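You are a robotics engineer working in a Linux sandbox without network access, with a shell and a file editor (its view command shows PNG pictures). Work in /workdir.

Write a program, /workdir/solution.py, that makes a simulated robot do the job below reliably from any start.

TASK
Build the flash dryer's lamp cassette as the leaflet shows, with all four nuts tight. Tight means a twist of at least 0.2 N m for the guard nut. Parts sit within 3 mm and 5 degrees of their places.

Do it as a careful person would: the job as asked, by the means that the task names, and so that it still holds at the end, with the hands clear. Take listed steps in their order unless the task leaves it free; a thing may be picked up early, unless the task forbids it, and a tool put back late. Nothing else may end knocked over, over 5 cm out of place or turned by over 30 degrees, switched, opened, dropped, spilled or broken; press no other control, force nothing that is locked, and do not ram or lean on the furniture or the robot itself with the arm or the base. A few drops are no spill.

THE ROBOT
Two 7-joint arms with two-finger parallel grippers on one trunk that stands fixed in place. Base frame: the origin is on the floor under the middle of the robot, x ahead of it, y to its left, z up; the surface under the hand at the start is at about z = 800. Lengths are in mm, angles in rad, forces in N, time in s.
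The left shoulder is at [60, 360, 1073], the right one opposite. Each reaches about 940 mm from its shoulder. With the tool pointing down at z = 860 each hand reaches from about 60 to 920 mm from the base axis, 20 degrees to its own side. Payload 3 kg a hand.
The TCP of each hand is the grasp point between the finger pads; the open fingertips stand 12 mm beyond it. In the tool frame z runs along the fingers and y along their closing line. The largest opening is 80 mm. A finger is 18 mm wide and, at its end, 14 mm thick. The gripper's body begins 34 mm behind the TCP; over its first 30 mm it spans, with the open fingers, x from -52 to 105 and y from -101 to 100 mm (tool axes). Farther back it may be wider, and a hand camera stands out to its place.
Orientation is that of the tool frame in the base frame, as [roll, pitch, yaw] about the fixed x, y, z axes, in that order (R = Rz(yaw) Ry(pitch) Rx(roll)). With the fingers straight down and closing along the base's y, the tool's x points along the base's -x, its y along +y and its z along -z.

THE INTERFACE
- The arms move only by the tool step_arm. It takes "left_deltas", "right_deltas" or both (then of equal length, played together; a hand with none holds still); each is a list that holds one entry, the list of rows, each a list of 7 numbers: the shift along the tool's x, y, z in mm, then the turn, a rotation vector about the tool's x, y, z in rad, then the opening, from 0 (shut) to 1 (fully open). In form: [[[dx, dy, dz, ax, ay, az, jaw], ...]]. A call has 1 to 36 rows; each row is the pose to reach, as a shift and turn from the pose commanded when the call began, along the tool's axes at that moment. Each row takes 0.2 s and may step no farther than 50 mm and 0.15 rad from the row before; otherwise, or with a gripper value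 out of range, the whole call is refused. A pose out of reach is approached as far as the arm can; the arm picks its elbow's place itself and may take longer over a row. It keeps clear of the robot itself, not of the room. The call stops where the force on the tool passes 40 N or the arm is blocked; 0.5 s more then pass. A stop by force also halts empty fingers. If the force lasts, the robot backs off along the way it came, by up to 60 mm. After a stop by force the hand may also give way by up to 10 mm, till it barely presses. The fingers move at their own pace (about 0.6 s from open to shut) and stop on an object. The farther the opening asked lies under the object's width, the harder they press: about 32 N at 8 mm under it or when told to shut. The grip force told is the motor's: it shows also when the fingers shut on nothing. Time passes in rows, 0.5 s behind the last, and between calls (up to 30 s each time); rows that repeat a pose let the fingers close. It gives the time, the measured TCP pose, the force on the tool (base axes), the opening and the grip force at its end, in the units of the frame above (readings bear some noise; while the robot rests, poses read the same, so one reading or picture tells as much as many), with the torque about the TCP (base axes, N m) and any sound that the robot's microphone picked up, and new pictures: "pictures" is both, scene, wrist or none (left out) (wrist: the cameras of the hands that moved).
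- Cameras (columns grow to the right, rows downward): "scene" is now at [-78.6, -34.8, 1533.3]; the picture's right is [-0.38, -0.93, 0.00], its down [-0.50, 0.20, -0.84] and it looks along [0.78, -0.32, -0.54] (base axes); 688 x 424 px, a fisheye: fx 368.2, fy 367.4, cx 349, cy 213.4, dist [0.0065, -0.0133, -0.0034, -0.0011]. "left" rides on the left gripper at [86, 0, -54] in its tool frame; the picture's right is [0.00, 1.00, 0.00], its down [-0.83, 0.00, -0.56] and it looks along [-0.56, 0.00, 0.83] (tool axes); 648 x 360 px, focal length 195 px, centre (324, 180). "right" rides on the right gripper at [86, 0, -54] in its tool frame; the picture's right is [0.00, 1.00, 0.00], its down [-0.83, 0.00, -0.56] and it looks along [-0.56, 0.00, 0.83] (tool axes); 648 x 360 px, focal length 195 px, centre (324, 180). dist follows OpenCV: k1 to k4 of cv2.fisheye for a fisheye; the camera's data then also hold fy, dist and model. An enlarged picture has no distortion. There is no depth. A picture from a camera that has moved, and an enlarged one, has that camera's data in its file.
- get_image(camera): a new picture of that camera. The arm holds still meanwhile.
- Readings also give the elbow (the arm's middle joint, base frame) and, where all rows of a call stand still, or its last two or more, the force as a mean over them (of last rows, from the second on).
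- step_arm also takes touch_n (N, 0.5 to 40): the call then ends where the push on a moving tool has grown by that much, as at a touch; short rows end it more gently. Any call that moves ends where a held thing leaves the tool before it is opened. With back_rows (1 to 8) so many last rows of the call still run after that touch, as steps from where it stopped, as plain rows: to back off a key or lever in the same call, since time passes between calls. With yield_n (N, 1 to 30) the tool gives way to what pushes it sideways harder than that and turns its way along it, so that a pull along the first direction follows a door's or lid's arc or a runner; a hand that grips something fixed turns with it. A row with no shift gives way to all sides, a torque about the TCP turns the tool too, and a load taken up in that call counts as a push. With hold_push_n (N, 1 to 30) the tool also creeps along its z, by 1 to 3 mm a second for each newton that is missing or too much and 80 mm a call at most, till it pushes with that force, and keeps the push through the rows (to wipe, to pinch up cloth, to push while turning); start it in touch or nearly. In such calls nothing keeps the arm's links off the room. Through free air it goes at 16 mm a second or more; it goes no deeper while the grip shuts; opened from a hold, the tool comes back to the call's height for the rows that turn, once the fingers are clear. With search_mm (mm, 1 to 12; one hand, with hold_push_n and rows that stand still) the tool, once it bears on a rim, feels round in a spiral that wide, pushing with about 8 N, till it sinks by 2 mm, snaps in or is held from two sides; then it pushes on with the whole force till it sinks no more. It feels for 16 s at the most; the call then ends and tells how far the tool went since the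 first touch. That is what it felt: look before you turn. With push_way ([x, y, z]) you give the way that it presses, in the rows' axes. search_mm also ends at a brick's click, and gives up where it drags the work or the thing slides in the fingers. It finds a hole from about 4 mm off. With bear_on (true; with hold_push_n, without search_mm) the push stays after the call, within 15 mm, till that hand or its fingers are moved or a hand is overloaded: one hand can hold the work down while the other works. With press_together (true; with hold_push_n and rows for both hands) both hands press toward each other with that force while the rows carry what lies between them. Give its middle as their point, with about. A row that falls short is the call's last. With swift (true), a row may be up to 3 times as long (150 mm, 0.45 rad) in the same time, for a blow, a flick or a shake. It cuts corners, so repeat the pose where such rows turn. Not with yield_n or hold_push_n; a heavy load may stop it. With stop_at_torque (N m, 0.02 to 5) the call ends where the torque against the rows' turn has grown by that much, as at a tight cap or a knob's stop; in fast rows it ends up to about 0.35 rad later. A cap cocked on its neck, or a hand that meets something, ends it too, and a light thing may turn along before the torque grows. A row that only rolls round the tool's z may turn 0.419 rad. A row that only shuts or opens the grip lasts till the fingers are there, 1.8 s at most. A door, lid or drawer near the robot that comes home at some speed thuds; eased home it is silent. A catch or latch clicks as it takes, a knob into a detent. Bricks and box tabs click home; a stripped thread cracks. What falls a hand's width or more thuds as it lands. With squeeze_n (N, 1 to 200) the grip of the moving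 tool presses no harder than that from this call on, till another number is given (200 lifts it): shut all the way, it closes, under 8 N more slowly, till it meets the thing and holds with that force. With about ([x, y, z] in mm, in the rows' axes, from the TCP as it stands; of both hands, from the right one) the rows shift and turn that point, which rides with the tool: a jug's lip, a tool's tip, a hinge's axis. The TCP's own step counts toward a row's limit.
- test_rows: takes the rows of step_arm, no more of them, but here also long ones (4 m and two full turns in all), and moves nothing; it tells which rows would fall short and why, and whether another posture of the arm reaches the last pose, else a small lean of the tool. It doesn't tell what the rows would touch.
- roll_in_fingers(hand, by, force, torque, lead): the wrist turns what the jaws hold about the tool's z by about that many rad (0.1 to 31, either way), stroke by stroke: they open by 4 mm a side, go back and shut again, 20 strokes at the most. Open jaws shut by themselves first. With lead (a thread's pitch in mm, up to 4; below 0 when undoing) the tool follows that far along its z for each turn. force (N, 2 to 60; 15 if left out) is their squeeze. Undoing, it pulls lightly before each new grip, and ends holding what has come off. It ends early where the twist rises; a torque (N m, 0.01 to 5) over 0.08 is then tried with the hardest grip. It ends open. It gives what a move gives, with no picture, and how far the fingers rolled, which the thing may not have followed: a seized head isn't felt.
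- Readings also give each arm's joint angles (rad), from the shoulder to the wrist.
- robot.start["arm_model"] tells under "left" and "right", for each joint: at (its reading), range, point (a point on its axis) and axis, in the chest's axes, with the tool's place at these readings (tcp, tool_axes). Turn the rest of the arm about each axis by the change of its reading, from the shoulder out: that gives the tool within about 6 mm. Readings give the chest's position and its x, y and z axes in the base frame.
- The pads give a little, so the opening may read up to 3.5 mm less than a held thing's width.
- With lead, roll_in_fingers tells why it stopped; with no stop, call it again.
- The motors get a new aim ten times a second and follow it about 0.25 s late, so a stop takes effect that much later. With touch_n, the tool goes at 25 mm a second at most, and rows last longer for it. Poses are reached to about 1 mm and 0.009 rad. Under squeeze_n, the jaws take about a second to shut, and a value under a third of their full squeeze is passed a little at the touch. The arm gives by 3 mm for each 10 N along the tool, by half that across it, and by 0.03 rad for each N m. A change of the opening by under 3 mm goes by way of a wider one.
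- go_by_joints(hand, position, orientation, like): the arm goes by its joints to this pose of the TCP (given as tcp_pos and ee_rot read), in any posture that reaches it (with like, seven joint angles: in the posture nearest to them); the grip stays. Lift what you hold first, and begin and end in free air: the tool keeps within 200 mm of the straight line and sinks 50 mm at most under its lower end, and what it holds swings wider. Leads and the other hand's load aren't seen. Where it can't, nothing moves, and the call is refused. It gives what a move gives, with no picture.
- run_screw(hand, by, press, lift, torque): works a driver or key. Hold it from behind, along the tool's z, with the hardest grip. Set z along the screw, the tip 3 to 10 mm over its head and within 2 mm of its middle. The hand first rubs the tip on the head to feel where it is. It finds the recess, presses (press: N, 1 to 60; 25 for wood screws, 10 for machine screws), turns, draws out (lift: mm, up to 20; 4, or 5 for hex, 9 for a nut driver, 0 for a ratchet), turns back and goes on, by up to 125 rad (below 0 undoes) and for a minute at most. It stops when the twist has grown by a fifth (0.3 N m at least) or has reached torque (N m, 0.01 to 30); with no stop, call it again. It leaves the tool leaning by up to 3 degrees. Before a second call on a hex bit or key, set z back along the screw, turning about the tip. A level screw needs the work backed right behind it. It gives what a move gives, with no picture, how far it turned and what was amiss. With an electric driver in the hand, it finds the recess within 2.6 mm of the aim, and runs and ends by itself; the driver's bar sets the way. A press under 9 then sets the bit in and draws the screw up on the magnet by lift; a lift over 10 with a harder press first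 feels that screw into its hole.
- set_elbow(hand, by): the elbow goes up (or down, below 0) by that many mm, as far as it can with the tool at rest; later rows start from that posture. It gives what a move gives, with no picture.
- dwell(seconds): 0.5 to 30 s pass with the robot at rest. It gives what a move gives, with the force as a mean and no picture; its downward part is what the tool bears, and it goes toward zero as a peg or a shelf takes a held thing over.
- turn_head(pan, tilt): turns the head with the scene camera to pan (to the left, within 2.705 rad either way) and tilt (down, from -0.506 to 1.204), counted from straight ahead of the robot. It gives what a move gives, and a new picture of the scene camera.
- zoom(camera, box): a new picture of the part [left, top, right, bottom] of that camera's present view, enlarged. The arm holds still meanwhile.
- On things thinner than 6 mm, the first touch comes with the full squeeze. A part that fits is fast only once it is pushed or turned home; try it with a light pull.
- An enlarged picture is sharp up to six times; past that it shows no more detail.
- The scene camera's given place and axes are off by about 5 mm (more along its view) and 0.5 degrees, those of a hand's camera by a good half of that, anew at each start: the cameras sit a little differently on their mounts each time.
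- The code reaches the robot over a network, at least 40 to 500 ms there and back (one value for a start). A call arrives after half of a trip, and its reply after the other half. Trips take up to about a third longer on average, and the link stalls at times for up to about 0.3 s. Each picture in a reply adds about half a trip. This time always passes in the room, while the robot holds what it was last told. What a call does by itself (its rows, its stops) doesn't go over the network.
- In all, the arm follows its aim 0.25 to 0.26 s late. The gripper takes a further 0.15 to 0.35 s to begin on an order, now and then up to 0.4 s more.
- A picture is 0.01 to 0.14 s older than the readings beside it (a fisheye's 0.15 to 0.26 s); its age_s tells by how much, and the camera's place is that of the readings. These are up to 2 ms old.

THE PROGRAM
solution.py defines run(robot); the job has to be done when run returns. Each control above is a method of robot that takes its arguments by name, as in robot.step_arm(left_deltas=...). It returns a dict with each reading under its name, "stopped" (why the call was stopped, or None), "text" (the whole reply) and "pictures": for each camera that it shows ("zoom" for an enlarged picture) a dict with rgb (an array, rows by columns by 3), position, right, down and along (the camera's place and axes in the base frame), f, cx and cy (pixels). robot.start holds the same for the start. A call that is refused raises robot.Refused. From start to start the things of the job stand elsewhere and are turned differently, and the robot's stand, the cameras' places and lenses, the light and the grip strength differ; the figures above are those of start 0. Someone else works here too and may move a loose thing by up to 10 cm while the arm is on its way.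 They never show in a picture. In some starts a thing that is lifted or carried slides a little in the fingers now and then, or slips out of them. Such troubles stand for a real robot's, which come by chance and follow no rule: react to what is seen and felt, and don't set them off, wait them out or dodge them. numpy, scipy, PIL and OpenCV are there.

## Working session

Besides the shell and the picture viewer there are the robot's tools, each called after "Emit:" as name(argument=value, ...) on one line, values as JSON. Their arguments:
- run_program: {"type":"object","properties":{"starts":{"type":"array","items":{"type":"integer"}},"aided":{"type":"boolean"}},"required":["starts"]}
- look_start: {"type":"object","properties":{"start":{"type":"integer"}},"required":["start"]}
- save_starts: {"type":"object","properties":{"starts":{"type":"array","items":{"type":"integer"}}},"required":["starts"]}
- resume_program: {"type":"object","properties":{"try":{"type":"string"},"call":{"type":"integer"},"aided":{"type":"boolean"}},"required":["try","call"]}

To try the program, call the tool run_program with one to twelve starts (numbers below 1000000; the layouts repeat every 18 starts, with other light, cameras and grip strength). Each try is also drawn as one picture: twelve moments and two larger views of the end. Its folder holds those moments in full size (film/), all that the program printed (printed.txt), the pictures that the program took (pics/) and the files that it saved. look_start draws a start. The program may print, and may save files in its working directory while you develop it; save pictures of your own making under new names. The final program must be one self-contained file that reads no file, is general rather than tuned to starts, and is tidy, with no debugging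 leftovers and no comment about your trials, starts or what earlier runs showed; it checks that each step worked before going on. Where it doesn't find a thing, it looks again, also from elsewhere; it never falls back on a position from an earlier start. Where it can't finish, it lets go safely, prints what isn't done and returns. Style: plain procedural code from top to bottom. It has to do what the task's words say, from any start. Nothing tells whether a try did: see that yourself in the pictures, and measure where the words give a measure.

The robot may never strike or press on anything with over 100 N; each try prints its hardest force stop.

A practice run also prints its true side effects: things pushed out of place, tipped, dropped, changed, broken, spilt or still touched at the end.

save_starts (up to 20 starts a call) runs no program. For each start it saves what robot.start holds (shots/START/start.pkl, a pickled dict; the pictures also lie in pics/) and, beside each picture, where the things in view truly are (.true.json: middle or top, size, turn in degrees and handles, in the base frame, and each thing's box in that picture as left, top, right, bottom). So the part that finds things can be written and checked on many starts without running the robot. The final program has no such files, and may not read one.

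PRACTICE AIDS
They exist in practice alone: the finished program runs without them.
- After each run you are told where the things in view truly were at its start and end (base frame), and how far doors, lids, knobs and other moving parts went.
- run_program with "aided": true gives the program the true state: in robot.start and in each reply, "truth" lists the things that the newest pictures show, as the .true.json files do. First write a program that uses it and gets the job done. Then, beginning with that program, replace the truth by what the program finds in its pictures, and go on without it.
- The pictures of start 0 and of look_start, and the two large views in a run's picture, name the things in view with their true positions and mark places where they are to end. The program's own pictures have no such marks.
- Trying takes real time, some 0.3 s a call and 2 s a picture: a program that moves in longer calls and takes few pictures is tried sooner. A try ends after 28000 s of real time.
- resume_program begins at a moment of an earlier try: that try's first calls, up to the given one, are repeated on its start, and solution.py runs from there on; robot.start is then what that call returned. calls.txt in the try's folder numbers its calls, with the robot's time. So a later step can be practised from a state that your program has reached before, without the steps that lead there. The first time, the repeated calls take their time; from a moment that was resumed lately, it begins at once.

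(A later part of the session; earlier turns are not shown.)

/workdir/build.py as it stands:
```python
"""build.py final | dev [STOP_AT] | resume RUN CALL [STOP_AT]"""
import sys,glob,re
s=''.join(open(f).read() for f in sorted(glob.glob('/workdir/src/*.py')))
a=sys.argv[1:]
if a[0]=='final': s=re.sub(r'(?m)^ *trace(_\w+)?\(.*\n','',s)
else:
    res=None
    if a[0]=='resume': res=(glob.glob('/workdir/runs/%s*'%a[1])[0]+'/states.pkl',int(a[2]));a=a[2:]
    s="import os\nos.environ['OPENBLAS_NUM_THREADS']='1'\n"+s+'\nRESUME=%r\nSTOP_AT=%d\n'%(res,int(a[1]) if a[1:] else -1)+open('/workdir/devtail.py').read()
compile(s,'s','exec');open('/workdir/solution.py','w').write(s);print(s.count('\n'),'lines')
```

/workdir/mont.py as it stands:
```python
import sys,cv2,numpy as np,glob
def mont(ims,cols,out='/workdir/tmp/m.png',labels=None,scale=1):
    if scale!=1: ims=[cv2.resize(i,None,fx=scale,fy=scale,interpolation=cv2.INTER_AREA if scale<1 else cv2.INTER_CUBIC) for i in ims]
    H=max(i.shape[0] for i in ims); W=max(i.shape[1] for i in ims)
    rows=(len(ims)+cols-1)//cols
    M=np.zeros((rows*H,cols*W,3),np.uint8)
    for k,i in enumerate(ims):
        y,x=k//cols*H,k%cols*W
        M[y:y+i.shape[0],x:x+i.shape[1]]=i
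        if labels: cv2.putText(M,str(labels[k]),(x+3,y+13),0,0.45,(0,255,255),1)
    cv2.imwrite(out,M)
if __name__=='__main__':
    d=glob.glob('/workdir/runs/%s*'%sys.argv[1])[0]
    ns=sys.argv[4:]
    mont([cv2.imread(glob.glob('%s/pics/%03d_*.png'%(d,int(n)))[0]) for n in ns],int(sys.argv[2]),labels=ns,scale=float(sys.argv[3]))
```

```bash
cd /workdir && cat src/d_world.py && cat dev.py ed.py
```

```text
# ---------------------------------------------------------------- the height map

MAP_CORNER, MAP_SIZE = np.array([-330.0, -620.0]), (850, 1240)


def cells_of(job, points):
    """The cells of the height map (1 mm each) under the points."""
    cells = np.round(points[..., :2] - job["bench"][:2, 3] - MAP_CORNER).astype(int)
    return np.clip(cells[..., 0], 0, MAP_SIZE[0] - 1), np.clip(cells[..., 1], 0, MAP_SIZE[1] - 1)


def level(job, above_plate):
    return job["bench"][2, 3] + above_plate


def stamp(job, heights, shape, T):
    """Raise the height map to the top of a thing."""
    rows, columns = cells_of(job, carry(T, shape["skin"]))
    window = np.s_[rows.min():rows.max() + 1, columns.min():columns.max() + 1]
    flat = np.mgrid[window].reshape(2, -1).T + job["bench"][:2, 3] + MAP_CORNER
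    sky = carry(inverse(T), np.column_stack([flat, np.full(len(flat), level(job, 400))]))
    top = level(job, 400) - 500 * first_hit(shape, sky, np.tile(-500 * T[2, :3], (len(sky), 1)))
    heights[window] = np.maximum(heights[window], top.reshape(heights[window].shape))


def fixed_heights(job):
    """The height map of the bench without any parts."""
    heights = np.full(MAP_SIZE, level(job, -100), np.float32)
    for box in JIG["blocks"]:
        stamp(job, heights, model(blocks=[box]), job["bench"])
    stamp(job, heights, CASSETTE, job["bench"])
    stamp(job, heights, LEAFLET, job["leaflet"])
    return heights


def terrain(job, without=None):
    """The height map with all known parts but one. Its widened copies are kept with it."""
    heights = job["fixed"].copy()
    for part in job["parts"]:
        if part is not without:
            stamp(job, heights, SHAPES[part["kind"]], part["pose"])
    return {0: heights}


def headroom(job, ground, points, margin):
    """How far each point lies over the ground, once that is widened (or narrowed) by margin."""
    if margin not in ground:
        ground[margin] = (cv2.dilate if margin > 0 else cv2.erode)(ground[0], disc(abs(margin)))
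    return points[..., 2] - ground[margin][cells_of(job, points)]


def obstacles(job, near, without=None):
    """The known things that could hide something at this pose."""
    things = [(SHAPES[part["kind"]], part["pose"]) for part in job["parts"] if part is not without]
    things += [(CASSETTE, job["bench"]), (BOARD_ALONE, job["bench"])]
    return [(shape, T) for shape, T in things if distance(T, near) < shape["radius"] + 130]


def rests_along(job, ground, shape, T, eye):
    """The poses on the line of sight at which a model rests on the ground, the lowest first."""
    way = (T[:3, 3] - eye) / (T[2, 3] - eye[2])
    skin = carry(T, shape["skin"])
    rises = np.arange(level(job, TABLE_TOP), level(job, 60), 0.5) - skin[:, 2].min()
    free = (headroom(job, ground, skin + rises[:, None, None] * way, -3) > -0.3).all(1)
    rests = free & ~np.append(False, free[:-1])
    return [shifted(T, rise * way) for rise in rises[rests]] or [T]


# ---------------------------------------------------------------- finding the parts

COUNTS = dict(guard=1, bar=2, lamp=4, nut=4, saddle=8)
SMALL = ("saddle", "nut")
CORES = dict({kind: cloud([box + [[1], [-1]] for box in shape["blocks"]], 5)
              for kind, shape in SHAPES.items() if shape["blocks"]},
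             lamp=0.7 * SHAPES["lamp"]["skin"], nut=0.7 * SHAPES["nut"]["skin"])
GRID = 2.0
FLAT, FREE = (3, 3, 0.3, 0.003, 0.003, 0.15), (3, 3, 3, 0.2, 0.2, 0.2)


def tints(rgb):
    """Log brightness, redness and blueness."""
    red, green, blue = np.moveaxis(np.log(rgb.astype(np.float32) + 6), -1, 0)
    return np.stack([green, red - green, blue - green], -1)


def likeness(kind, tint):
    """From 0 to 1, how much a tint, taken against the board's, is that of a kind of thing."""
    light, red, blue = np.moveaxis(tint, -1, 0)
    if kind == "plate":
        tests = [(-0.17 - red) / 0.05, (blue - 0.24) / 0.05, (light + 0.5) / 0.15]
    elif kind == "guard":
        tests = [(blue - 0.13) / 0.07, (0.1 - abs(red + 0.14)) / 0.04, (light + 0.8) / 0.2]
    elif kind == "bar":
        tests = [(-0.7 - light) / 0.3, blue / 0.15]
    elif kind == "lamp":
        tests = [(red - 0.25) / 0.15, (blue + 2.2 * red) / 0.2]
    elif kind == "nut":
        tests = [(-blue - 1.6 * red - 0.12) / 0.15, (red + 0.15) / 0.05]
    else:
        tests = [(light - 0.18) / 0.25, (blue - 0.1) / 0.07]
    return np.clip(np.min(tests, axis=0), 0, 1)


def top_view(views, corner, size, z):
    """The level plane at z as the views show it: its points, their tints, and which are seen."""
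    flat = np.moveaxis(np.mgrid[0:size[0]:GRID, 0:size[1]:GRID], 0, -1) + corner
    points = np.dstack([flat, np.full(flat.shape[:2], z)])
    rgb, seen = np.zeros(points.shape, np.uint8), np.zeros(flat.shape[:2], bool)
    for view in views:
        pixels = project(view, points)
        inside = in_picture(view, pixels)
        rgb[inside] = sample(cv2.GaussianBlur(view["rgb"], (0, 0), 1), pixels)[inside]
        seen |= inside
    return points, tints(rgb), seen


def stencil(boxes, yaw, rim):
    """A filter that answers 1 to filled rectangles (x and y spans) with an empty rim around them."""
    half = int((max(np.linalg.norm(np.abs(box).max(1)) for box in boxes) + rim) / GRID) + 1
    cells = np.moveaxis(np.mgrid[-half:half + 1, -half:half + 1], 0, -1) * GRID @ pose(turn=yaw * UP)[:2, :2]
    inside = np.zeros(cells.shape[:2], np.float32)
    for box in boxes:
        low, high = np.transpose(box)
        inside[((cells >= low) & (cells <= high)).all(-1)] = 1
    around = cv2.dilate(inside, disc(int(rim / GRID))) - cv2.dilate(inside, disc(int(rim / GRID / 2)))
    return inside / inside.sum() - 0.7 * around / around.sum()


def best_fits(like, boxes, yaws, rim):
    """For each cell, the best answer of the stencil and the yaw that gives it."""
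    answers = np.array([cv2.filter2D(like, -1, stencil(boxes, yaw, rim), borderType=cv2.BORDER_CONSTANT)
                        for yaw in yaws])
    return answers.max(0), np.asarray(yaws)[answers.argmax(0)]


def peak(values):
    return np.unravel_index(values.argmax(), values.shape)


def footprint(kind):
    """The rectangles that a part fills from above, the yaws to try, and the least answer worth a look."""
    if kind in SMALL:
        return [((-10, 10), (-10, 10))], [0.0], 0.07
    if kind == "lamp":
        return [((-76, 76), (-6, 6))], np.arange(0, 180, 3) * DEG, 0.3
    return [box.T[:2] for box in SHAPES[kind]["blocks"]], np.arange(0, 180, 3) * DEG, 0.3


def resting_turns(kind):
    """The ways in which a small part can lie on a flat surface, at all yaws."""
    if kind == "nut":
        lies = [((0, 0, 0), 15), ((180, 0, 0), 15)] + [((tilt, 0, 0), 360) for tilt in (20, 38, 57, 90, 120, 150)]
    else:
        lies = [((0, 0, 0), 180), ((180, 0, 0), 180), ((90, 0, 0), 360), ((0, 90, 0), 360)]
    return [pose(turn=yaw * DEG * UP) @ pose(turn=np.array(tip) * DEG)
            for tip, whole in lies for yaw in range(0, whole, 15 if kind == "nut" else 10)]


def leaning_turns():
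    """The ways in which a saddle can lean on an edge."""
    leans = [pose(turn=28 * DEG * axis) for axis in ring((0, 0, 0), UP, 1, 8)]
    return [lean @ T for lean in leans for T in resting_turns("saddle")[::2]]


def merit(views, shape, T, others):
    share, count = agreement(views, shape, T, others, 0.6)
    return (share - 0.5) * count


def best_refined(views, shape, poses, leeway, others):
    fits = [refine(views, shape, T, leeway, (2.5, 1.8, 1.2, 0.8), others) for T in poses]
    return max(fits, key=lambda T: merit(views, shape, T, others))


def showing(views, shape, T):
    return [view for view in views if in_picture(view, project(view, carry(T, shape["skin"]))).mean() > 0.15]


def fit_small(job, ground, views, kind, place):
    """The pose of a saddle or nut that is seen from one side near this place."""
    shape, eye = SHAPES[kind], views[0]["pose"][:3, 3]
    T = rests_along(job, ground, shape, pose(place), eye)[0]
    views = [min(views, key=lambda view: abs(project(view, place) - np.divide(view["rgb"].shape[1::-1], 2)).max())]
    others = obstacles(job, T)
    sight = pose_of_axes(place, (0, 1, 0), place - eye)
    shifts = lattice((1.5 * sight[:3, 0], 9), (1.5 * sight[:3, 1], 7))
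    found = search(views, shape, [T @ turn for turn in resting_turns(kind)], shifts, 1.2, others)
    T = best_refined(views, shape, found[:5], (3, 3, 1, 0.1, 0.1, 0.15), others)
    uneven = np.ptp(headroom(job, ground, T[:3, 3] + lattice((3 * X, 9), (3 * Y, 9)), 0)) > 3
    if kind == "saddle" and uneven and agreement(views, shape, T, others, 0.6)[0] < 0.85:
        shifts = lattice((1.5 * sight[:3, 0], 4), (1.5 * sight[:3, 1], 4))
        found = search(views, shape, [pose(T[:3, 3]) @ turn for turn in leaning_turns()], shifts, 1.6, others)
        T = best_refined(views, shape, found[:6] + [T], (3, 3, 1, 0.2, 0.2, 0.2), others)
    return best_refined(views, shape, rests_along(job, ground, shape, T, eye), FLAT, others)


def fit_long(job, ground, views, kind, place, yaw):
    """The pose of a lamp, a bar or the guard that is seen from one side near this place and yaw."""
    shape, eye, T = SHAPES[kind], views[0]["pose"][:3, 3], pose(place, yaw * UP)
    views, others = showing(views, shape, T), obstacles(job, T)
    if not views:
        return T
    poses = [P @ pose(turn=(roll * DEG, 0, 0)) for P in rests_along(job, ground, shape, T, eye)
             for roll in ((0, 90) if kind == "bar" else (0,))]
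    poses = [turned(P, k * DEG * UP) for P in poses for k in range(-3, 4)]
    found = search(views, shape, poses, lattice((1.5 * T[:3, 0], 9), (1.5 * T[:3, 1], 7)), 1.2, others)
    T = best_refined(views, shape, found[:3], FLAT, others)
    return best_refined(views, shape, rests_along(job, ground, shape, T, eye), FLAT, others)


def board_tint(job, view):
    """The board's tint in a wide view. Other things are told by how their tints differ from it."""
    points, tint, seen = top_view([view], job["bench"][:2, 3] + BOARD[0, :2], np.ptp(BOARD, axis=0), level(job, -8))
    beside = abs(carry(inverse(job["bench"]), points)).max(2) > 130
    return np.median(tint[seen & beside], axis=0)


def colouring(views, kind, T, others):
    """How much the pictures have a part's colour where it would show."""
    likes = []
    for view in views:
        eye, points = view["pose"][:3, 3], carry(T, CORES[kind])
        pixels = project(view, points)
        shown = in_picture(view, pixels) & ~hidden(points, eye, [*view["fingers"], *others])
        likes += list(likeness(kind, tints(sample(view["rgb"], pixels[None])[0]) - view["board"])[shown])
    return np.mean(likes) if likes else 0.0


def is_there(views, kind, T, others):
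    """Whether the pictures show such a part at this pose, by its edges and its colour."""
    share, edges = agreement(views, SHAPES[kind], T, others, 0.8)
    coloured = colouring(views, kind, T, others)
    trace('   there?', kind, T, share, edges, coloured)
    if kind == "saddle":
        return (share - 0.45) * edges > 18
    return edges > 25 and share > 0.4 and coloured > 0.1


def find_parts(job, views):
    """Add the parts that these views, all from one place, show and that are not known yet."""
    points, tint, seen = top_view(views, job["bench"][:2, 3] + (-230, -520), (620, 1040), level(job, 4))
    eye, local = views[0]["pose"][:3, 3], carry(inverse(job["bench"]), points)
    tint -= views[0]["board"]
    shade = cv2.medianBlur(np.clip(-100 * tint[..., 0] * seen, 0, 50).astype(np.uint8), 31) / 100
    tint[..., 0] += 0.6 * shade
    on_table = eye + (points - eye) * (level(job, TABLE_TOP) - eye[2]) / (level(job, 4) - eye[2])
    seen &= (abs(local[..., 1]) < TABLE[1, 1]) & (local[..., 0] > TABLE[0, 0] - 10)

    def covered(shape, T):
        mask = hidden(on_table.reshape(-1, 3), eye, [(shape, T)]).reshape(seen.shape)
        return cv2.dilate(mask.astype(np.uint8), disc(1)) > 0

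    known = [(SHAPES[part["kind"]], part["pose"]) for part in job["parts"]]
    for shape, T in [(LEAFLET, job["leaflet"]), *views[0]["fingers"], *known]:
        seen &= ~covered(shape, T)
    for kind, count in COUNTS.items():
        boxes, yaws, least = footprint(kind)
        untried, answer = np.ones(seen.shape, bool), None
        for _ in range(count + 6):
            if len(parts_of(job, kind)) >= count:
                break
            if answer is None:
                answer, yaw = best_fits(likeness(kind, tint) * seen, boxes, yaws, 30 if kind in SMALL else 12)
            cell = peak(answer * untried)
            if answer[cell] < least:
                break
            untried &= np.linalg.norm(points - points[cell], axis=2) > 12
            if kind in SMALL:
                T = fit_small(job, terrain(job), views, kind, points[cell])
            else:
                T = fit_long(job, terrain(job), views, kind, points[cell], yaw[cell])
            if is_there(views, kind, T, obstacles(job, T)):
                job["parts"].append(dict(kind=kind, pose=T, views=showing(views, SHAPES[kind], T), tries=0))
                seen, answer = seen & ~covered(SHAPES[kind], T), None


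def parts_of(job, kind):
    return [part for part in job["parts"] if part["kind"] == kind]


def forget(job, part):
    job["parts"] = [other for other in job["parts"] if other is not part]


def sits_in(job, part, seat):
    """Whether a part is in this place. A nut is once it is started on its stud."""
    kind, off = seat[0], inverse(job["bench"] @ seat[1]) @ part["pose"]
    if kind != part["kind"] or np.hypot(*off[:2, 3]) > 2.8 or abs(off[2, 3]) > (10 if kind == "nut" else 2.2):
        return False
    return min(turn_between(off, alike) for alike in SYMMETRIES[kind]) < (8 if kind == "nut" else 4) * DEG


def is_seated(job, part):
    return any(sits_in(job, part, seat) for seat in SEATS)


def open_seats(job):
    return [seat for seat in SEATS if not any(sits_in(job, part, seat) for part in job["parts"])]


def find_bench(view):
    """The rough pose of the cassette in a wide view, or None."""
    points, tint, seen = top_view([view], (350, -700), (750, 1400), TABLE_HEIGHT - TABLE_TOP)
    middle = seen & (abs(points[..., 0] - 700) < 180) & (abs(points[..., 1]) < 420)
    warm = middle & (tint[..., 2] < np.median(tint[middle][:, 2]))
    frame = [((-104, 104), (74, 114)), ((-104, 104), (-114, -74)), ((80, 104), (-74, 74)), ((-104, -80), (-74, 74))]
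    like = likeness("plate", tint - np.median(tint[warm], axis=0)) * seen
    answer, yaw = best_fits(like, frame, np.arange(-40, 41, 4) * DEG, 24)
    cell = peak(answer)
    trace('bench', answer[cell])
    if answer[cell] < 0.25:
        return None
    return refine([view], CASSETTE, pose(points[cell], yaw[cell] * UP), FLAT, (8, 6, 4, 3))


def find_leaflet(job, view):
    """The pose of the leaflet, which leans back behind the board, or None."""
    behind = [job["bench"] @ pose((270, 0, TABLE_TOP + 3), yaw * DEG * UP) @ pose(turn=(0, 29.4 * DEG, 0))
              for yaw in range(-30, 31, 2)]
    found = search([view], LEAFLET, behind, lattice(((6, 0, 0), 16), ((0, 6, 0), 30)), 7)
    fits = [refine([view], LEAFLET, T, (9, 9, 0.3, 0.003, 0.02, 0.05), (10, 6, 4, 2)) for T in found[:3]]
    T = max(fits, key=lambda T: agreement([view], LEAFLET, T, within=1.5)[0])
    trace('leaflet', agreement([view], LEAFLET, T, within=1.5), inverse(job['bench']) @ T)
    return T if agreement([view], LEAFLET, T, within=1.5)[0] > 0.5 else None
import json,glob,cv2,numpy as np,pickle
from mont import mont
np.set_printoptions(precision=2,suppress=True,linewidth=170)
def load(run,n):
    d=glob.glob('/workdir/runs/%s*'%run)[0]
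    p=glob.glob('%s/pics/%03d_*.png'%(d,n))[0]
    c=json.load(open(p[:-4]+'.json')); c={k:(np.array(v) if isinstance(v,list) else v) for k,v in c.items()}
    c['rgb']=cv2.imread(p)[...,::-1].copy(); return c
def ray(c,u,v):
    d=c['along']+c['right']*(u-c['cx'])/c['f']+c['down']*(v-c['cy'])/c['f']; return d/np.linalg.norm(d)
def onz(c,u,v,z,ax=2):
    d=ray(c,u,v); return c['position']+d*(z-c['position'][ax])/d[ax]
def tri(*obs):
    A=np.zeros((3,3));b=np.zeros(3)
    for c,u,v in obs:
        d=ray(c,u,v);M=np.eye(3)-np.outer(d,d);A+=M;b+=M@c['position']
    return np.linalg.solve(A,b)
def mkview(c):
    T=np.eye(4); R=np.column_stack([c['right'],c['down'],c['along']]); u,s,vt=np.linalg.svd(R); T[:3,:3]=u@vt; T[:3,3]=c['position']
    return dict(rgb=c['rgb'],pose=T,f=c['f'],centre=np.array([c['cx']-.5,c['cy']-.5]),fingers=[],slopes={})
def draw(G,view,things,others=(),scale=1,gain=1):
    im=cv2.resize(view['rgb'][...,::-1],None,fx=scale,fy=scale,interpolation=cv2.INTER_CUBIC); im=np.clip(im*float(gain),0,255).astype(np.uint8)
    cols=[(0,0,255),(0,255,0),(255,0,255),(255,255,0)]
    for k,(shape,T) in enumerate(things):
        p,w=G['shown_edges'](view,shape,T,others)
        for u,v in (G['project'](view,G['carry'](T,p))+.5)*scale-.5:
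            cv2.circle(im,(int(u*16),int(v*16)),8,cols[k%4],-1,cv2.LINE_AA,4)
    return im
def fmt(a):
    if isinstance(a,np.ndarray) and a.shape==(4,4):
        return '<%.1f %.1f %.1f y%.1f t%.1f>'%(*a[:3,3],np.degrees(np.arctan2(a[1,0],a[0,0])),np.degrees(np.arccos(np.clip(a[2,2],-1,1))))
    if isinstance(a,(float,np.floating)): return '%.2f'%a
    if isinstance(a,(tuple,list,np.ndarray)): return '('+' '.join(fmt(x) for x in a)+')'
    return str(a)
def trace(*a): print(*[fmt(x) for x in a])
def src(G):
    for f in sorted(glob.glob('/workdir/src/*.py')): exec(compile(open(f).read(),f,'exec'),G)
def unpickle(p):
    out=[]
    with open(p,'rb') as f:
        while True:
            try: out.append(pickle.load(f))
            except EOFError: return out
class Run:
    """views by call number: R[n]; job state at or before call n: R.job(n)"""
    def __init__(s,G,run):
        s.G=G;s.d=glob.glob('/workdir/runs/%s*'%run)[0] if '_' not in run else '/workdir/runs/'+run;V=unpickle(s.d+'/views.pkl');P=sorted(glob.glob(s.d+'/pics/*_zoom.png'),key=lambda p:int(p.split('/')[-1].split('_')[0]))
        assert len(V)==len(P),(len(V),len(P));s.V={v['call']:dict(v,path=p) for v,p in zip(V,P)};s.S=unpickle(s.d+'/states.pkl')
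    def __getitem__(s,n):
        G=s.G;v=dict(s.V[n],rgb=cv2.imread(s.V[n]['path'])[...,::-1].copy(),slopes={},fingers=[])
        if v['camera']!='scene': v['fingers']=[(G['model'](blocks=G['finger_blocks'](v['gap']-1)+G['HAND_BLOCKS'][:1]),v['tool'])]
        return v
    def im(s,n,gain=1): return np.clip(cv2.imread(s.V[n]['path'])*float(gain),0,255).astype('uint8')
    def job(s,n):
        import copy
        j=copy.deepcopy([k for c,k in s.S if c<=n][-1]);j['readings']={'chest position':[0,0,1073]};j['fixed']=s.G['fixed_heights'](j);return j
    def show(s,ns,cols=3,scale=.66,gain=1): mont([s.im(n,gain) for n in ns],cols,labels=ns,scale=scale)
def edit(f,*pairs):
    import glob
    p=glob.glob('/workdir/src/%s_*.py'%f)[0] if len(f)==1 else f;s=open(p).read()
    for a,b in zip(pairs[::2],pairs[1::2]):
        if isinstance(a,tuple):
            i=s.index(a[0]);j=s.index(a[1],i+1) if a[1] else len(s);s=s[:i]+b+s[j:]
        else:
            assert s.count(a)==1,(s.count(a),a);s=s.replace(a,b)
    open(p,'w').write(s)
```

```bash
cd /workdir && cat src/c_fit.py
```

```text
# ---------------------------------------------------------------- fitting models to pictures

def project(view, points):
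    """Pixel positions (array indices) of points of the base frame."""
    local = (np.asarray(points, float) - view["pose"][:3, 3]) @ view["pose"][:3, :3]
    return view["centre"] + view["f"] * local[..., :2] / np.maximum(local[..., 2:], 1.0)


def sight_line(view, pixels):
    flat = (np.asarray(pixels, float) - view["centre"]) / view["f"]
    return unit(flat @ view["pose"][:3, :2].T + view["pose"][:3, 2])


def at_height(view, pixels, z):
    eye, way = view["pose"][:3, 3], sight_line(view, pixels)
    return eye + way * (z - eye[2]) / way[..., 2:]


def pixels_per_mm(view, point):
    return view["f"] / max((point - view["pose"][:3, 3]) @ view["pose"][:3, 2], 1.0)


def own_edges(shape, eye):
    """The edge points that a model shows to the eye, one to a spot, with their directions (model's frame)."""
    flanks = []
    for start, end, radius in shape["rods"]:
        axis = unit(end - start)
        off = eye - start - axis * ((eye - start) @ axis)
        lean = min(radius / max(np.linalg.norm(off), 1e-6), 1.0)
        for side in (-1, 1):
            out = radius * (lean * unit(off) + side * np.sqrt(1 - lean ** 2) * np.cross(axis, unit(off)))
            flanks.append((start + out, end + out))
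    points, ways = along_lines(flanks, shape["step"])
    points, ways = np.vstack([shape["points"], points]), np.vstack([shape["ways"], ways])
    shown = np.flatnonzero(np.isinf(first_hit(shape, points, eye - points)))
    sight = pose_of_axes(eye, (0.5, 0.8, 0.3), eye)[:3, :2] * np.linalg.norm(eye)
    spots = np.floor(unit(points[shown] - eye) @ sight / shape["step"]) @ (1, 1e4)
    shown = np.sort(shown[np.unique(spots, return_index=True)[1]])
    return points[shown], ways[shown]


def hidden(points, eye, things):
    """Which points lie behind one of the things (pairs of model and pose)."""
    behind = np.zeros(len(points), bool)
    for shape, T in things:
        local = carry(inverse(T), points)
        way = carry(inverse(T), eye) - local
        near = np.linalg.norm(np.cross(local, unit(way)), axis=1) < shape["radius"]
        if near.any():
            behind[near] |= np.isfinite(first_hit(shape, local[near], way[near]))
    return behind


def in_picture(view, pixels):
    height, width = view["rgb"].shape[:2]
    return (pixels > 3).all(-1) & (pixels < (width - 4, height - 4)).all(-1)


def shown_edges(view, shape, T, others=()):
    """The model's edge points that lie in the picture, behind neither the hand nor other things."""
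    eye = view["pose"][:3, 3]
    points, ways = own_edges(shape, carry(inverse(T), eye))
    placed = carry(T, points)
    shown = in_picture(view, project(view, placed))
    shown[shown] = ~hidden(placed[shown], eye, [*view["fingers"], *others])
    return points[shown], ways[shown]


def edge_pixels(view, T, points, ways):
    """Where edge points fall in the picture, and the direction across the edge there."""
    pixels = project(view, carry(T, points))
    along = unit(project(view, carry(T, points + 0.1 * ways)) - pixels)
    return pixels, along[:, ::-1] * (-1, 1)


def gradients(view, blur):
    """Slopes of the picture's log colours along its columns and rows."""
    if blur not in view["slopes"]:
        smooth = np.log(cv2.GaussianBlur(view["rgb"].astype(np.float32), (0, 0), blur) + 25)
        view["slopes"][blur] = [cv2.Scharr(smooth, cv2.CV_32F, *d, scale=1 / 32) for d in ((1, 0), (0, 1))]
    return view["slopes"][blur]


def sample(image, pixels):
    pixels = pixels.astype(np.float32)
    return cv2.remap(image, pixels[..., 0], pixels[..., 1], cv2.INTER_LINEAR)


def edge_strength(view, pixels, across, blur):
    """How strong an edge of the given direction is at pixels (edge points x trials x 2)."""
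    gx, gy = (sample(g, pixels) for g in gradients(view, blur))
    nx, ny = across.astype(np.float32).T[:, :, None, None]
    with_it, against = gx * nx + gy * ny, gy * nx - gx * ny
    size = np.sqrt(np.einsum("ijk,ijk->ij", with_it, with_it))
    return np.maximum(size - 1.5 * np.sqrt(np.einsum("ijk,ijk->ij", against, against)), 0)


def match_edges(view, shape, T, reach, others=()):
    """Pair the model's edge points with the picture's edges within reach (mm) of them."""
    points, ways = shown_edges(view, shape, T, others)
    if len(points) == 0:
        return dict(points=points, found=np.zeros((0, 2)), across=np.zeros((0, 2)), weight=np.zeros(0), reach=1)
    pixels, across = edge_pixels(view, T, points, ways)
    reach = max(2.0, reach * pixels_per_mm(view, carry(T, points.mean(0))))
    steps = np.arange(-int(reach) - 1, int(reach) + 2)
    strength = edge_strength(view, pixels[:, None] + steps[:, None] * across[:, None], across, 1.0)
    left, middle, right = strength[:, :-2], strength[:, 1:-1], strength[:, 2:]
    merit = (middle >= left) * (middle > right) * middle / (middle + 0.04)
    best = (merit * np.exp(-(steps[1:-1] / reach) ** 2)).argmax(1)
    left, middle, right, merit = (a[np.arange(len(best)), best] for a in (left, middle, right, merit))
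    offset = steps[best + 1] + np.clip(0.5 * (right - left) / np.maximum(2 * middle - left - right, 1e-6), -1, 1)
    return dict(points=points, found=pixels + offset[:, None] * across, across=across, weight=merit, reach=reach)


def misses(view, T, match):
    return ((project(view, carry(T, match["points"])) - match["found"]) * match["across"]).sum(1)


def adjust(scene_at, leeway, reaches, others=()):
    """Find the numbers x for which the (view, model, pose) triples of scene_at(x) fit best.

    leeway tells how far each number is expected to lie from zero.
    """
    leeway = np.array(leeway, float)
    x = np.zeros(len(leeway))
    for reach in reaches:
        matches = [match_edges(view, shape, T, reach, others) for view, shape, T in scene_at(x)]
        weight = np.concatenate([m["weight"] for m in matches])
        scale = np.concatenate([np.full(len(m["weight"]), 0.3 * m["reach"]) for m in matches])

        def all_misses(x):
            return np.concatenate([misses(view, T, m) for (view, _, T), m in zip(scene_at(x), matches)])

        start = all_misses(x)
        slope = np.column_stack([(all_misses(x + 0.01 * d) - start) / 0.01 for d in np.diag(leeway)])
        step = np.zeros(len(x))
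        for _ in range(6):
            trust = weight / (scale ** 2 + (start + slope @ step) ** 2) / 4
            step = -np.linalg.solve(slope.T * trust @ slope + np.eye(len(x)), slope.T * trust @ start + x / leeway)
        x = x + step * leeway
    return x


def agreement(views, shape, T, others=(), within=0.5):
    """The share of the model's visible edges that the pictures show, and their number."""
    hits = []
    for view in views:
        match = match_edges(view, shape, T, 2 * within, others)
        hits.append((abs(misses(view, T, match)) < match["reach"] / 2) * np.minimum(match["weight"] / 0.3, 1))
    hits = np.concatenate(hits)
    return hits.sum() / max(len(hits), 1), len(hits)


def refine(views, shape, T, leeway, reaches, others=(), frame=None):
    """The pose near T that fits the pictures; leeway is for shifts and turns along a frame's or the base's axes."""
    frame = pose(T[:3, 3]) if frame is None else frame
    inside = inverse(frame) @ T

    def moved(x):
        return frame @ pose(x[:3], x[3:]) @ inside

    return moved(adjust(lambda x: [(view, shape, moved(x)) for view in views], leeway, reaches, others))


def edge_maps(view, spread):
    """For each of 12 directions, how clear an edge lies within spread pixels."""
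    if ("maps", spread) not in view["slopes"]:
        gx, gy = gradients(view, 1.0 if spread < 4 else 2.0)
        xx, xy, yy = (gx * gx).sum(2), (gx * gy).sum(2), (gy * gy).sum(2)
        turns = [(float(np.cos(a)), float(np.sin(a))) for a in np.arange(12) * np.pi / 12]
        sizes = [np.sqrt(abs(c * c * xx + 2 * c * s * xy + s * s * yy)) for c, s in turns]
        maps = [np.maximum(sizes[k] - 1.5 * sizes[k - 6], 0) for k in range(12)]
        maps = [cv2.dilate(m / (m + 0.02), disc(spread // 2)) for m in maps]
        view["slopes"]["maps", spread] = np.array([cv2.GaussianBlur(m, (0, 0), 0.3 + spread / 4) for m in maps])
    return view["slopes"]["maps", spread]


def search(views, shape, poses, shifts, slack, others=()):
    """Each pose at its best shift, the best fit first. Edges may lie about slack mm off."""
    results = []
    maps = [edge_maps(view, int(slack * pixels_per_mm(view, poses[0][:3, 3]))) for view in views]
    for T in poses:
        score = np.zeros(len(shifts))
        for view, clear in zip(views, maps):
            points, ways = shown_edges(view, shape, T, others)
            across = edge_pixels(view, T, points[::2], ways[::2])[1]
            direction = np.round(np.arctan2(across[:, 1], across[:, 0]) * 12 / np.pi).astype(int) % 12
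            pixels = project(view, carry(T, points[::2]) + shifts[:, None]) + 0.5
            pixels = np.clip(pixels, 0, (clear.shape[2] - 1, clear.shape[1] - 1)).astype(int)
            score += (clear[direction, pixels[..., 1], pixels[..., 0]] - 0.3).sum(1)
        results.append((score.max(), shifted(T, shifts[score.argmax()])))
    return [T for _, T in sorted(results, key=lambda result: -result[0])]


def lattice(*axes):
    """All sums of whole multiples of steps; each axis is a step and the largest multiple."""
    counts = itertools.product(*[range(-count, count + 1) for _, count in axes])
    return np.array(list(counts)) @ np.array([step for step, _ in axes], float)
```

```bash
cd /workdir && python3 build.py dev
```

```text
1737 lines
```

Emit:
run_program(starts=[0,3,13], aided=true)

```text
start 0: the program ran to its end; ended at 739 s after 417 calls; force stops 0; side effects: none; picture: runs/014_start0/film.png
truly, at the start (base frame, mm): lamp saddle middle [613.0, 317.0, 824.0], turned 0.0 degrees; lamp saddle middle [877.0, 242.0, 812.0], turned -93.0 degrees; lamp saddle middle [519.0, -24.0, 824.0], turned -120.0 degrees; lamp saddle middle [851.0, -9.0, 824.0], turned 154.0 degrees; lamp saddle middle [522.0, 82.0, 824.0], turned 53.0 degrees; lamp saddle middle [684.0, 380.0, 812.0], turned -10.0 degrees; lamp saddle middle [887.0, 296.0, 812.0], turned -88.0 degrees; lamp saddle middle [758.0, 376.0, 812.0], turned 96.0 degrees; quartz lamp middle [716.0, 230.0, 829.0], turned -90.0 degrees; quartz lamp middle [754.0, 230.0, 829.0], turned -90.0 degrees; quartz lamp middle [792.0, 230.0, 829.0], turned -90.0 degrees; quartz lamp middle [774.0, 103.0, 818.0], turned 180.0 degrees; keeper bar middle [547.0, 230.0, 825.0], turned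 -90.0 degrees; keeper bar middle [547.0, -290.0, 825.0], turned -90.0 degrees; lamp guard middle [745.0, -290.0, 822.0], turned -90.0 degrees; guard nut middle [866.0, -134.0, 811.0], turned -68.0 degrees
truly, at the end (base frame, mm): lamp saddle middle [694.0, 58.0, 832.0], turned 90.0 degrees; lamp saddle middle [618.0, 58.0, 832.0], turned 89.0 degrees; lamp saddle middle [732.0, -118.0, 832.0], turned -90.0 degrees; lamp saddle middle [656.0, -118.0, 832.0], turned 90.0 degrees; lamp saddle middle [732.0, 58.0, 832.0], turned 90.0 degrees; lamp saddle middle [656.0, 58.0, 832.0], turned 90.0 degrees; lamp saddle middle [618.0, -117.0, 832.0], turned -91.0 degrees; lamp saddle middle [694.0, -117.0, 832.0], turned -90.0 degrees; quartz lamp middle [731.0, -30.0, 838.0], turned -90.0 degrees; quartz lamp middle [754.0, 230.0, 829.0], turned -90.0 degrees; quartz lamp middle [792.0, 230.0, 829.0], turned -90.0 degrees; quartz lamp middle [774.0, 103.0, 819.0], turned 180.0 degrees; keeper bar middle [547.0, 230.0, 825.0], turned -90.0 degrees; keeper bar middle [547.0, -290.0, 825.0], turned -90.0 degrees; lamp guard middle [745.0, -290.0, 822.0], turned -90.0 degrees; guard nut middle [866.0, -134.0, 811.0], turned -68.0 degrees
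stopped: dev: no progress

start 3: the program ran to its end; ended at 768 s after 423 calls; force stops 0; side effects: none; picture: runs/014_start3/film.png
truly, at the start (base frame, mm): lamp saddle middle [667.0, 235.0, 824.0], turned 133.0 degrees; lamp saddle middle [486.0, 235.0, 810.0], turned 139.0 degrees; lamp saddle middle [533.0, 39.0, 824.0], turned 24.0 degrees; lamp saddle middle [875.0, 141.0, 812.0], turned 103.0 degrees; lamp saddle middle [491.0, 108.0, 812.0], turned 0.0 degrees; lamp saddle middle [825.0, -42.0, 824.0], turned 21.0 degrees; lamp saddle middle [525.0, -4.0, 824.0], turned -32.0 degrees; lamp saddle middle [808.0, -173.0, 824.0], turned 12.0 degrees; quartz lamp middle [716.0, 180.0, 829.0], turned -90.0 degrees; quartz lamp middle [754.0, 180.0, 829.0], turned -90.0 degrees; quartz lamp middle [792.0, 180.0, 829.0], turned -90.0 degrees; quartz lamp middle [613.0, 364.0, 806.0], turned 164.0 degrees; keeper bar middle [547.0, 180.0, 825.0], turned -90.0 degrees; keeper bar middle [547.0, -340.0, 825.0], turned -90.0 degrees; lamp guard middle [734.0, -351.0, 822.0], turned -67.0 degrees; guard nut middle [524.0, -94.0, 820.0], turned -71.0 degrees
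truly, at the end (base frame, mm): lamp saddle middle [695.0, 8.0, 832.0], turned -90.0 degrees; lamp saddle middle [657.0, -168.0, 832.0], turned -90.0 degrees; lamp saddle middle [657.0, 8.0, 832.0], turned 90.0 degrees; lamp saddle middle [619.0, 8.0, 832.0], turned -90.0 degrees; lamp saddle middle [619.0, -168.0, 832.0], turned 90.0 degrees; lamp saddle middle [695.0, -168.0, 832.0], turned -90.0 degrees; lamp saddle middle [732.0, 9.0, 832.0], turned 90.0 degrees; lamp saddle middle [732.0, -168.0, 832.0], turned -90.0 degrees; quartz lamp middle [733.0, -78.0, 838.0], turned -90.0 degrees; quartz lamp middle [695.0, -80.0, 838.0], turned -90.0 degrees; quartz lamp middle [657.0, -81.0, 838.0], turned -90.0 degrees; quartz lamp middle [613.0, 364.0, 806.0], turned 164.0 degrees; keeper bar middle [547.0, 180.0, 825.0], turned -90.0 degrees; keeper bar middle [547.0, -340.0, 825.0], turned -90.0 degrees; lamp guard middle [734.0, -351.0, 822.0], turned -67.0 degrees; guard nut middle [524.0, -94.0, 820.0], turned -71.0 degrees
stopped: no lamp can be gripped

start 13: the program ran to its end; ended at 839 s after 448 calls; force stops 0; side effects: none; picture: runs/014_start13/film.png
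truly, at the start (base frame, mm): lamp saddle middle [606.0, 137.0, 824.0], turned 9.0 degrees; lamp saddle middle [601.0, 392.0, 812.0], turned 26.0 degrees; lamp saddle middle [625.0, 414.0, 812.0], turned -49.0 degrees; lamp saddle middle [872.0, 258.0, 812.0], turned 131.0 degrees; lamp saddle middle [498.0, 293.0, 817.0], turned -71.0 degrees; lamp saddle middle [671.0, 333.0, 824.0], turned 135.0 degrees; lamp saddle middle [527.0, -121.0, 824.0], turned -91.0 degrees; lamp saddle middle [489.0, 75.0, 810.0], turned -155.0 degrees; quartz lamp middle [716.0, 230.0, 829.0], turned -90.0 degrees; quartz lamp middle [754.0, 230.0, 829.0], turned -90.0 degrees; quartz lamp middle [792.0, 230.0, 829.0], turned -90.0 degrees; quartz lamp middle [830.0, 230.0, 829.0], turned -90.0 degrees; keeper bar middle [547.0, 230.0, 825.0], turned -90.0 degrees; keeper bar middle [547.0, -290.0, 825.0], turned -90.0 degrees; lamp guard middle [745.0, -290.0, 822.0], turned -90.0 degrees; guard nut middle [686.0, -430.0, 812.0], turned 131.0 degrees
truly, at the end (base frame, mm): lamp saddle middle [732.0, 58.0, 832.0], turned 91.0 degrees; lamp saddle middle [655.0, -118.0, 832.0], turned 90.0 degrees; lamp saddle middle [694.0, 58.0, 832.0], turned -91.0 degrees; lamp saddle middle [694.0, -118.0, 832.0], turned 90.0 degrees; lamp saddle middle [732.0, -118.0, 832.0], turned 90.0 degrees; lamp saddle middle [656.0, 58.0, 832.0], turned -90.0 degrees; lamp saddle middle [618.0, 58.0, 832.0], turned 90.0 degrees; lamp saddle middle [617.0, -118.0, 832.0], turned -90.0 degrees; quartz lamp middle [732.0, -31.0, 838.0], turned -90.0 degrees; quartz lamp middle [693.0, -31.0, 838.0], turned -90.0 degrees; quartz lamp middle [792.0, 230.0, 829.0], turned -90.0 degrees; quartz lamp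 middle [830.0, 230.0, 829.0], turned -90.0 degrees; keeper bar middle [547.0, 230.0, 825.0], turned -90.0 degrees; keeper bar middle [547.0, -290.0, 825.0], turned -90.0 degrees; lamp guard middle [745.0, -290.0, 822.0], turned -90.0 degrees; guard nut middle [686.0, -430.0, 812.0], turned 130.0 degrees
stopped: dev: no progress
```

```bash
cd /workdir && awk '/STATE 11 open/{f=1} f' runs/014_start0/log.txt | grep -v 'travel\|there? saddle' | cut -c1-190 | head -80
```

```text
295 588 STATE 11 open; real 659 cpu 41
303 594    there? guard <744.6 -288.7 821.8 y-0.0 t0.0> 0.77 1340 0.56
303 594    there? bar <550.0 230.9 820.9 y89.9 t0.2> 0.81 317 0.80
303 594    there? bar <551.2 -290.1 820.0 y89.7 t0.3> 0.86 324 0.82
303 594    there? lamp <792.1 229.9 828.7 y90.1 t0.1> 0.85 384 0.96
303 594    there? lamp <754.1 229.9 828.8 y90.1 t0.0> 0.89 378 0.95
303 594    there? lamp <715.9 229.7 828.8 y90.2 t0.1> 0.86 372 0.94
303 594    there? lamp <772.6 103.2 818.9 y179.9 t0.1> 0.78 331 0.94
303 594    there? nut <518.0 -75.1 819.3 y-0.3 t2.8> 0.96 81 1.00
303 594    there? nut <646.0 -453.1 808.1 y0.1 t1.9> 0.87 162 0.99
303 594    there? nut <573.1 -468.0 808.1 y0.1 t1.7> 0.90 82 1.00
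303 594    there? nut <865.0 -132.8 811.6 y67.5 t20.7> 0.92 71 0.86
303 594 STATE 11 open; real 669 cpu 42
303 594 PLAN left lamp <715.9 229.7 828.8 y90.2 t0.1> <715.9 229.7 832.8 y90.2 t179.9> 27.00 True 0.50
305 602   refit lamp <715.9 229.7 828.8 y90.2 t0.1> -> <715.9 229.8 828.8 y89.9 t0.2>
305 602    there? lamp <715.9 229.8 828.8 y89.9 t0.2> 0.82 147 0.93
307 605   refit lamp <715.9 229.8 828.8 y89.9 t0.2> -> <716.0 231.0 829.2 y89.9 t0.5>
307 605    there? lamp <716.0 231.0 829.2 y89.9 t0.5> 0.90 117 0.88
307 605  replan (<716.0 231.1 833.2 y89.9 t179.5> <-0.0 0.0 4.0 y180.0 t180.0> 27.00 True 0.01)
309 609   at part (0.41 0.10 1.09) (-0.30 -0.60 0.80)
311 611   holding 11.90 20.40 (0.50 -0.40 0.40)
311 611  put True <731.8 -29.2 837.9 y-90.0 t0.2> 0.00
314 615   grip <-0.2 0.0 4.8 y180.0 t180.0> -> <-0.1 0.1 6.5 y179.8 t179.8> <-0.1 0.1 6.5 y179.8 t179.8>
314 615    there? lamp <731.3 -28.4 868.0 y-89.9 t0.3> 0.93 150 0.68
314 615   bench (0.24 0.36 0.01) -0.30 (0.79 820)
317 617   grip <-0.1 0.1 6.5 y179.8 t179.8> -> <0.0 0.2 6.9 y179.8 t179.9> <0.0 0.2 6.9 y179.8 t179.9>
317 617    there? lamp <732.0 -29.0 852.3 y-89.8 t0.6> 0.90 150 0.66
317 617   bench (-0.06 0.15 0.00) -0.05 (0.79 655)
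319 620   short (-0.29 -0.39 -1.76) (0.00 0.90 -0.10)
319 620   short (-0.29 -0.39 -1.76) (0.00 0.90 -0.10)
322 623   refit lamp <732.0 -28.7 837.9 y-90.0 t0.2> -> <732.1 -29.6 834.5 y-90.0 t1.4>
322 623    there? lamp <732.1 -29.6 834.5 y-90.0 t1.4> 0.82 111 0.77
322 623 STATE 11 open; real 691 cpu 44
322 623 PLAN left lamp <732.1 -29.6 834.5 y-90.0 t1.4> <732.1 -29.5 838.5 y90.0 t178.6> 27.00 True 0.00
324 626   refit lamp <732.1 -29.6 834.5 y-90.0 t1.4> -> <731.9 -29.8 833.6 y-90.1 t2.1>
324 626    there? lamp <731.9 -29.8 833.6 y-90.1 t2.1> 0.91 131 0.90
326 629   refit lamp <731.9 -29.8 833.6 y-90.1 t2.1> -> <731.8 -29.9 833.4 y-90.1 t2.4>
326 629    there? lamp <731.8 -29.9 833.4 y-90.1 t2.4> 0.91 106 0.79
326 629  replan (<731.8 -29.7 837.4 y89.9 t177.6> <-0.0 0.0 4.0 y180.0 t180.0> 27.00 True 0.01)
328 632   at part (0.61 -1.40 -0.65) (-0.70 0.00 0.60)
330 636   holding 12.10 19.00 (-0.10 -0.20 -1.30)
330 636  put True <732.0 -28.7 837.9 y-90.0 t0.2> 0.00
333 638   grip <1.1 0.0 2.9 y180.0 t180.0> -> <1.7 0.1 1.4 y179.9 t178.0> <1.9 0.1 2.6 y179.9 t176.9>
333 638    there? lamp <732.7 -28.3 871.5 y-89.6 t1.7> 0.93 147 0.64
333 638   bench (-0.17 -0.29 0.01) -0.36 (0.78 747)
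336 640   grip <1.7 0.1 1.4 y179.9 t178.0> -> <1.7 0.2 1.1 y179.8 t178.2> <1.7 0.2 1.2 y179.8 t178.1>
336 640    there? lamp <731.5 -28.6 853.5 y-89.9 t0.2> 0.92 149 0.60
336 640   bench (0.21 0.04 0.00) 0.36 (0.72 619)
338 644   short (1.17 -0.46 -0.94) (-0.40 -1.10 3.10)
338 644   short (1.17 -0.46 -0.94) (-0.40 -1.10 3.10)
341 647   refit lamp <732.1 -28.9 837.9 y-90.0 t0.2> -> <732.4 -29.0 834.9 y-90.0 t1.4>
341 647    there? lamp <732.4 -29.0 834.9 y-90.0 t1.4> 0.82 107 0.74
341 647 STATE 11 open; real 713 cpu 45
341 647 PLAN left lamp <732.4 -29.0 834.9 y-90.0 t1.4> <732.4 -28.9 838.9 y90.0 t178.6> 27.00 True 0.00
343 649   refit lamp <732.4 -29.0 834.9 y-90.0 t1.4> -> <732.3 -29.2 834.0 y-90.2 t1.8>
343 649    there? lamp <732.3 -29.2 834.0 y-90.2 t1.8> 0.95 127 0.91
345 652   refit lamp <732.3 -29.2 834.0 y-90.2 t1.8> -> <732.2 -29.3 833.3 y-90.2 t1.8>
345 652    there? lamp <732.2 -29.3 833.3 y-90.2 t1.8> 0.89 107 0.79
345 652  replan (<732.2 -29.2 837.3 y89.8 t178.2> <-0.0 0.0 4.0 y180.0 t180.0> 27.00 True 0.01)
347 655   at part (-0.15 -0.47 -1.20) (-0.30 0.70 -0.70)
349 658   holding 11.60 19.20 (-0.10 -0.10 -0.10)
349 658  put True <732.1 -28.9 837.9 y-90.0 t0.2> 0.00
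352 661   grip <0.5 0.0 2.4 y180.0 t180.0> -> <1.1 0.1 0.8 y179.9 t177.2> <1.1 0.1 0.8 y179.9 t177.2>
352 661    there? lamp <731.7 -28.5 872.4 y-89.6 t2.9> 0.92 143 0.63
352 661   bench (-0.31 0.05 0.01) -0.17 (0.77 791)
355 663   grip <1.1 0.1 0.8 y179.9 t177.2> -> <1.0 0.2 0.2 y179.9 t177.4> <1.0 0.2 0.2 y179.9 t177.4>
355 663    there? lamp <731.7 -29.6 854.2 y-89.7 t0.4> 0.90 139 0.60
355 663   bench (0.46 -0.08 0.00) 0.47 (0.74 601)
357 666   short (0.47 0.01 -2.22) (0.10 -1.80 0.10)
357 666   short (0.47 0.01 -2.22) (0.10 -1.80 0.10)
360 669   refit lamp <732.2 -28.9 837.9 y-90.0 t0.2> -> <732.8 -29.2 835.0 y-89.6 t1.4>
360 669    there? lamp <732.8 -29.2 835.0 y-89.6 t1.4> 0.74 107 0.74
360 669 STATE 11 open; real 732 cpu 46
360 669 PLAN left lamp <732.8 -29.2 835.0 y-89.6 t1.4> <732.8 -29.1 839.0 y90.4 t178.6> 27.00 True 0.00
362 672   refit lamp <732.8 -29.2 835.0 y-89.6 t1.4> -> <732.7 -29.4 834.3 y-89.7 t1.8>
362 672    there? lamp <732.7 -29.4 834.3 y-89.7 t1.8> 0.93 126 0.92
364 674   refit lamp <732.7 -29.4 834.3 y-89.7 t1.8> -> <732.6 -29.3 833.4 y-89.8 t1.7>
364 674    there? lamp <732.6 -29.3 833.4 y-89.8 t1.7> 0.92 101 0.80
364 674  replan (<732.5 -29.1 837.4 y90.2 t178.3> <-0.0 0.0 4.0 y180.0 t180.0> 27.00 True 0.01)
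366 678   at part (-0.97 1.27 0.33) (-0.20 0.10 0.50)
```

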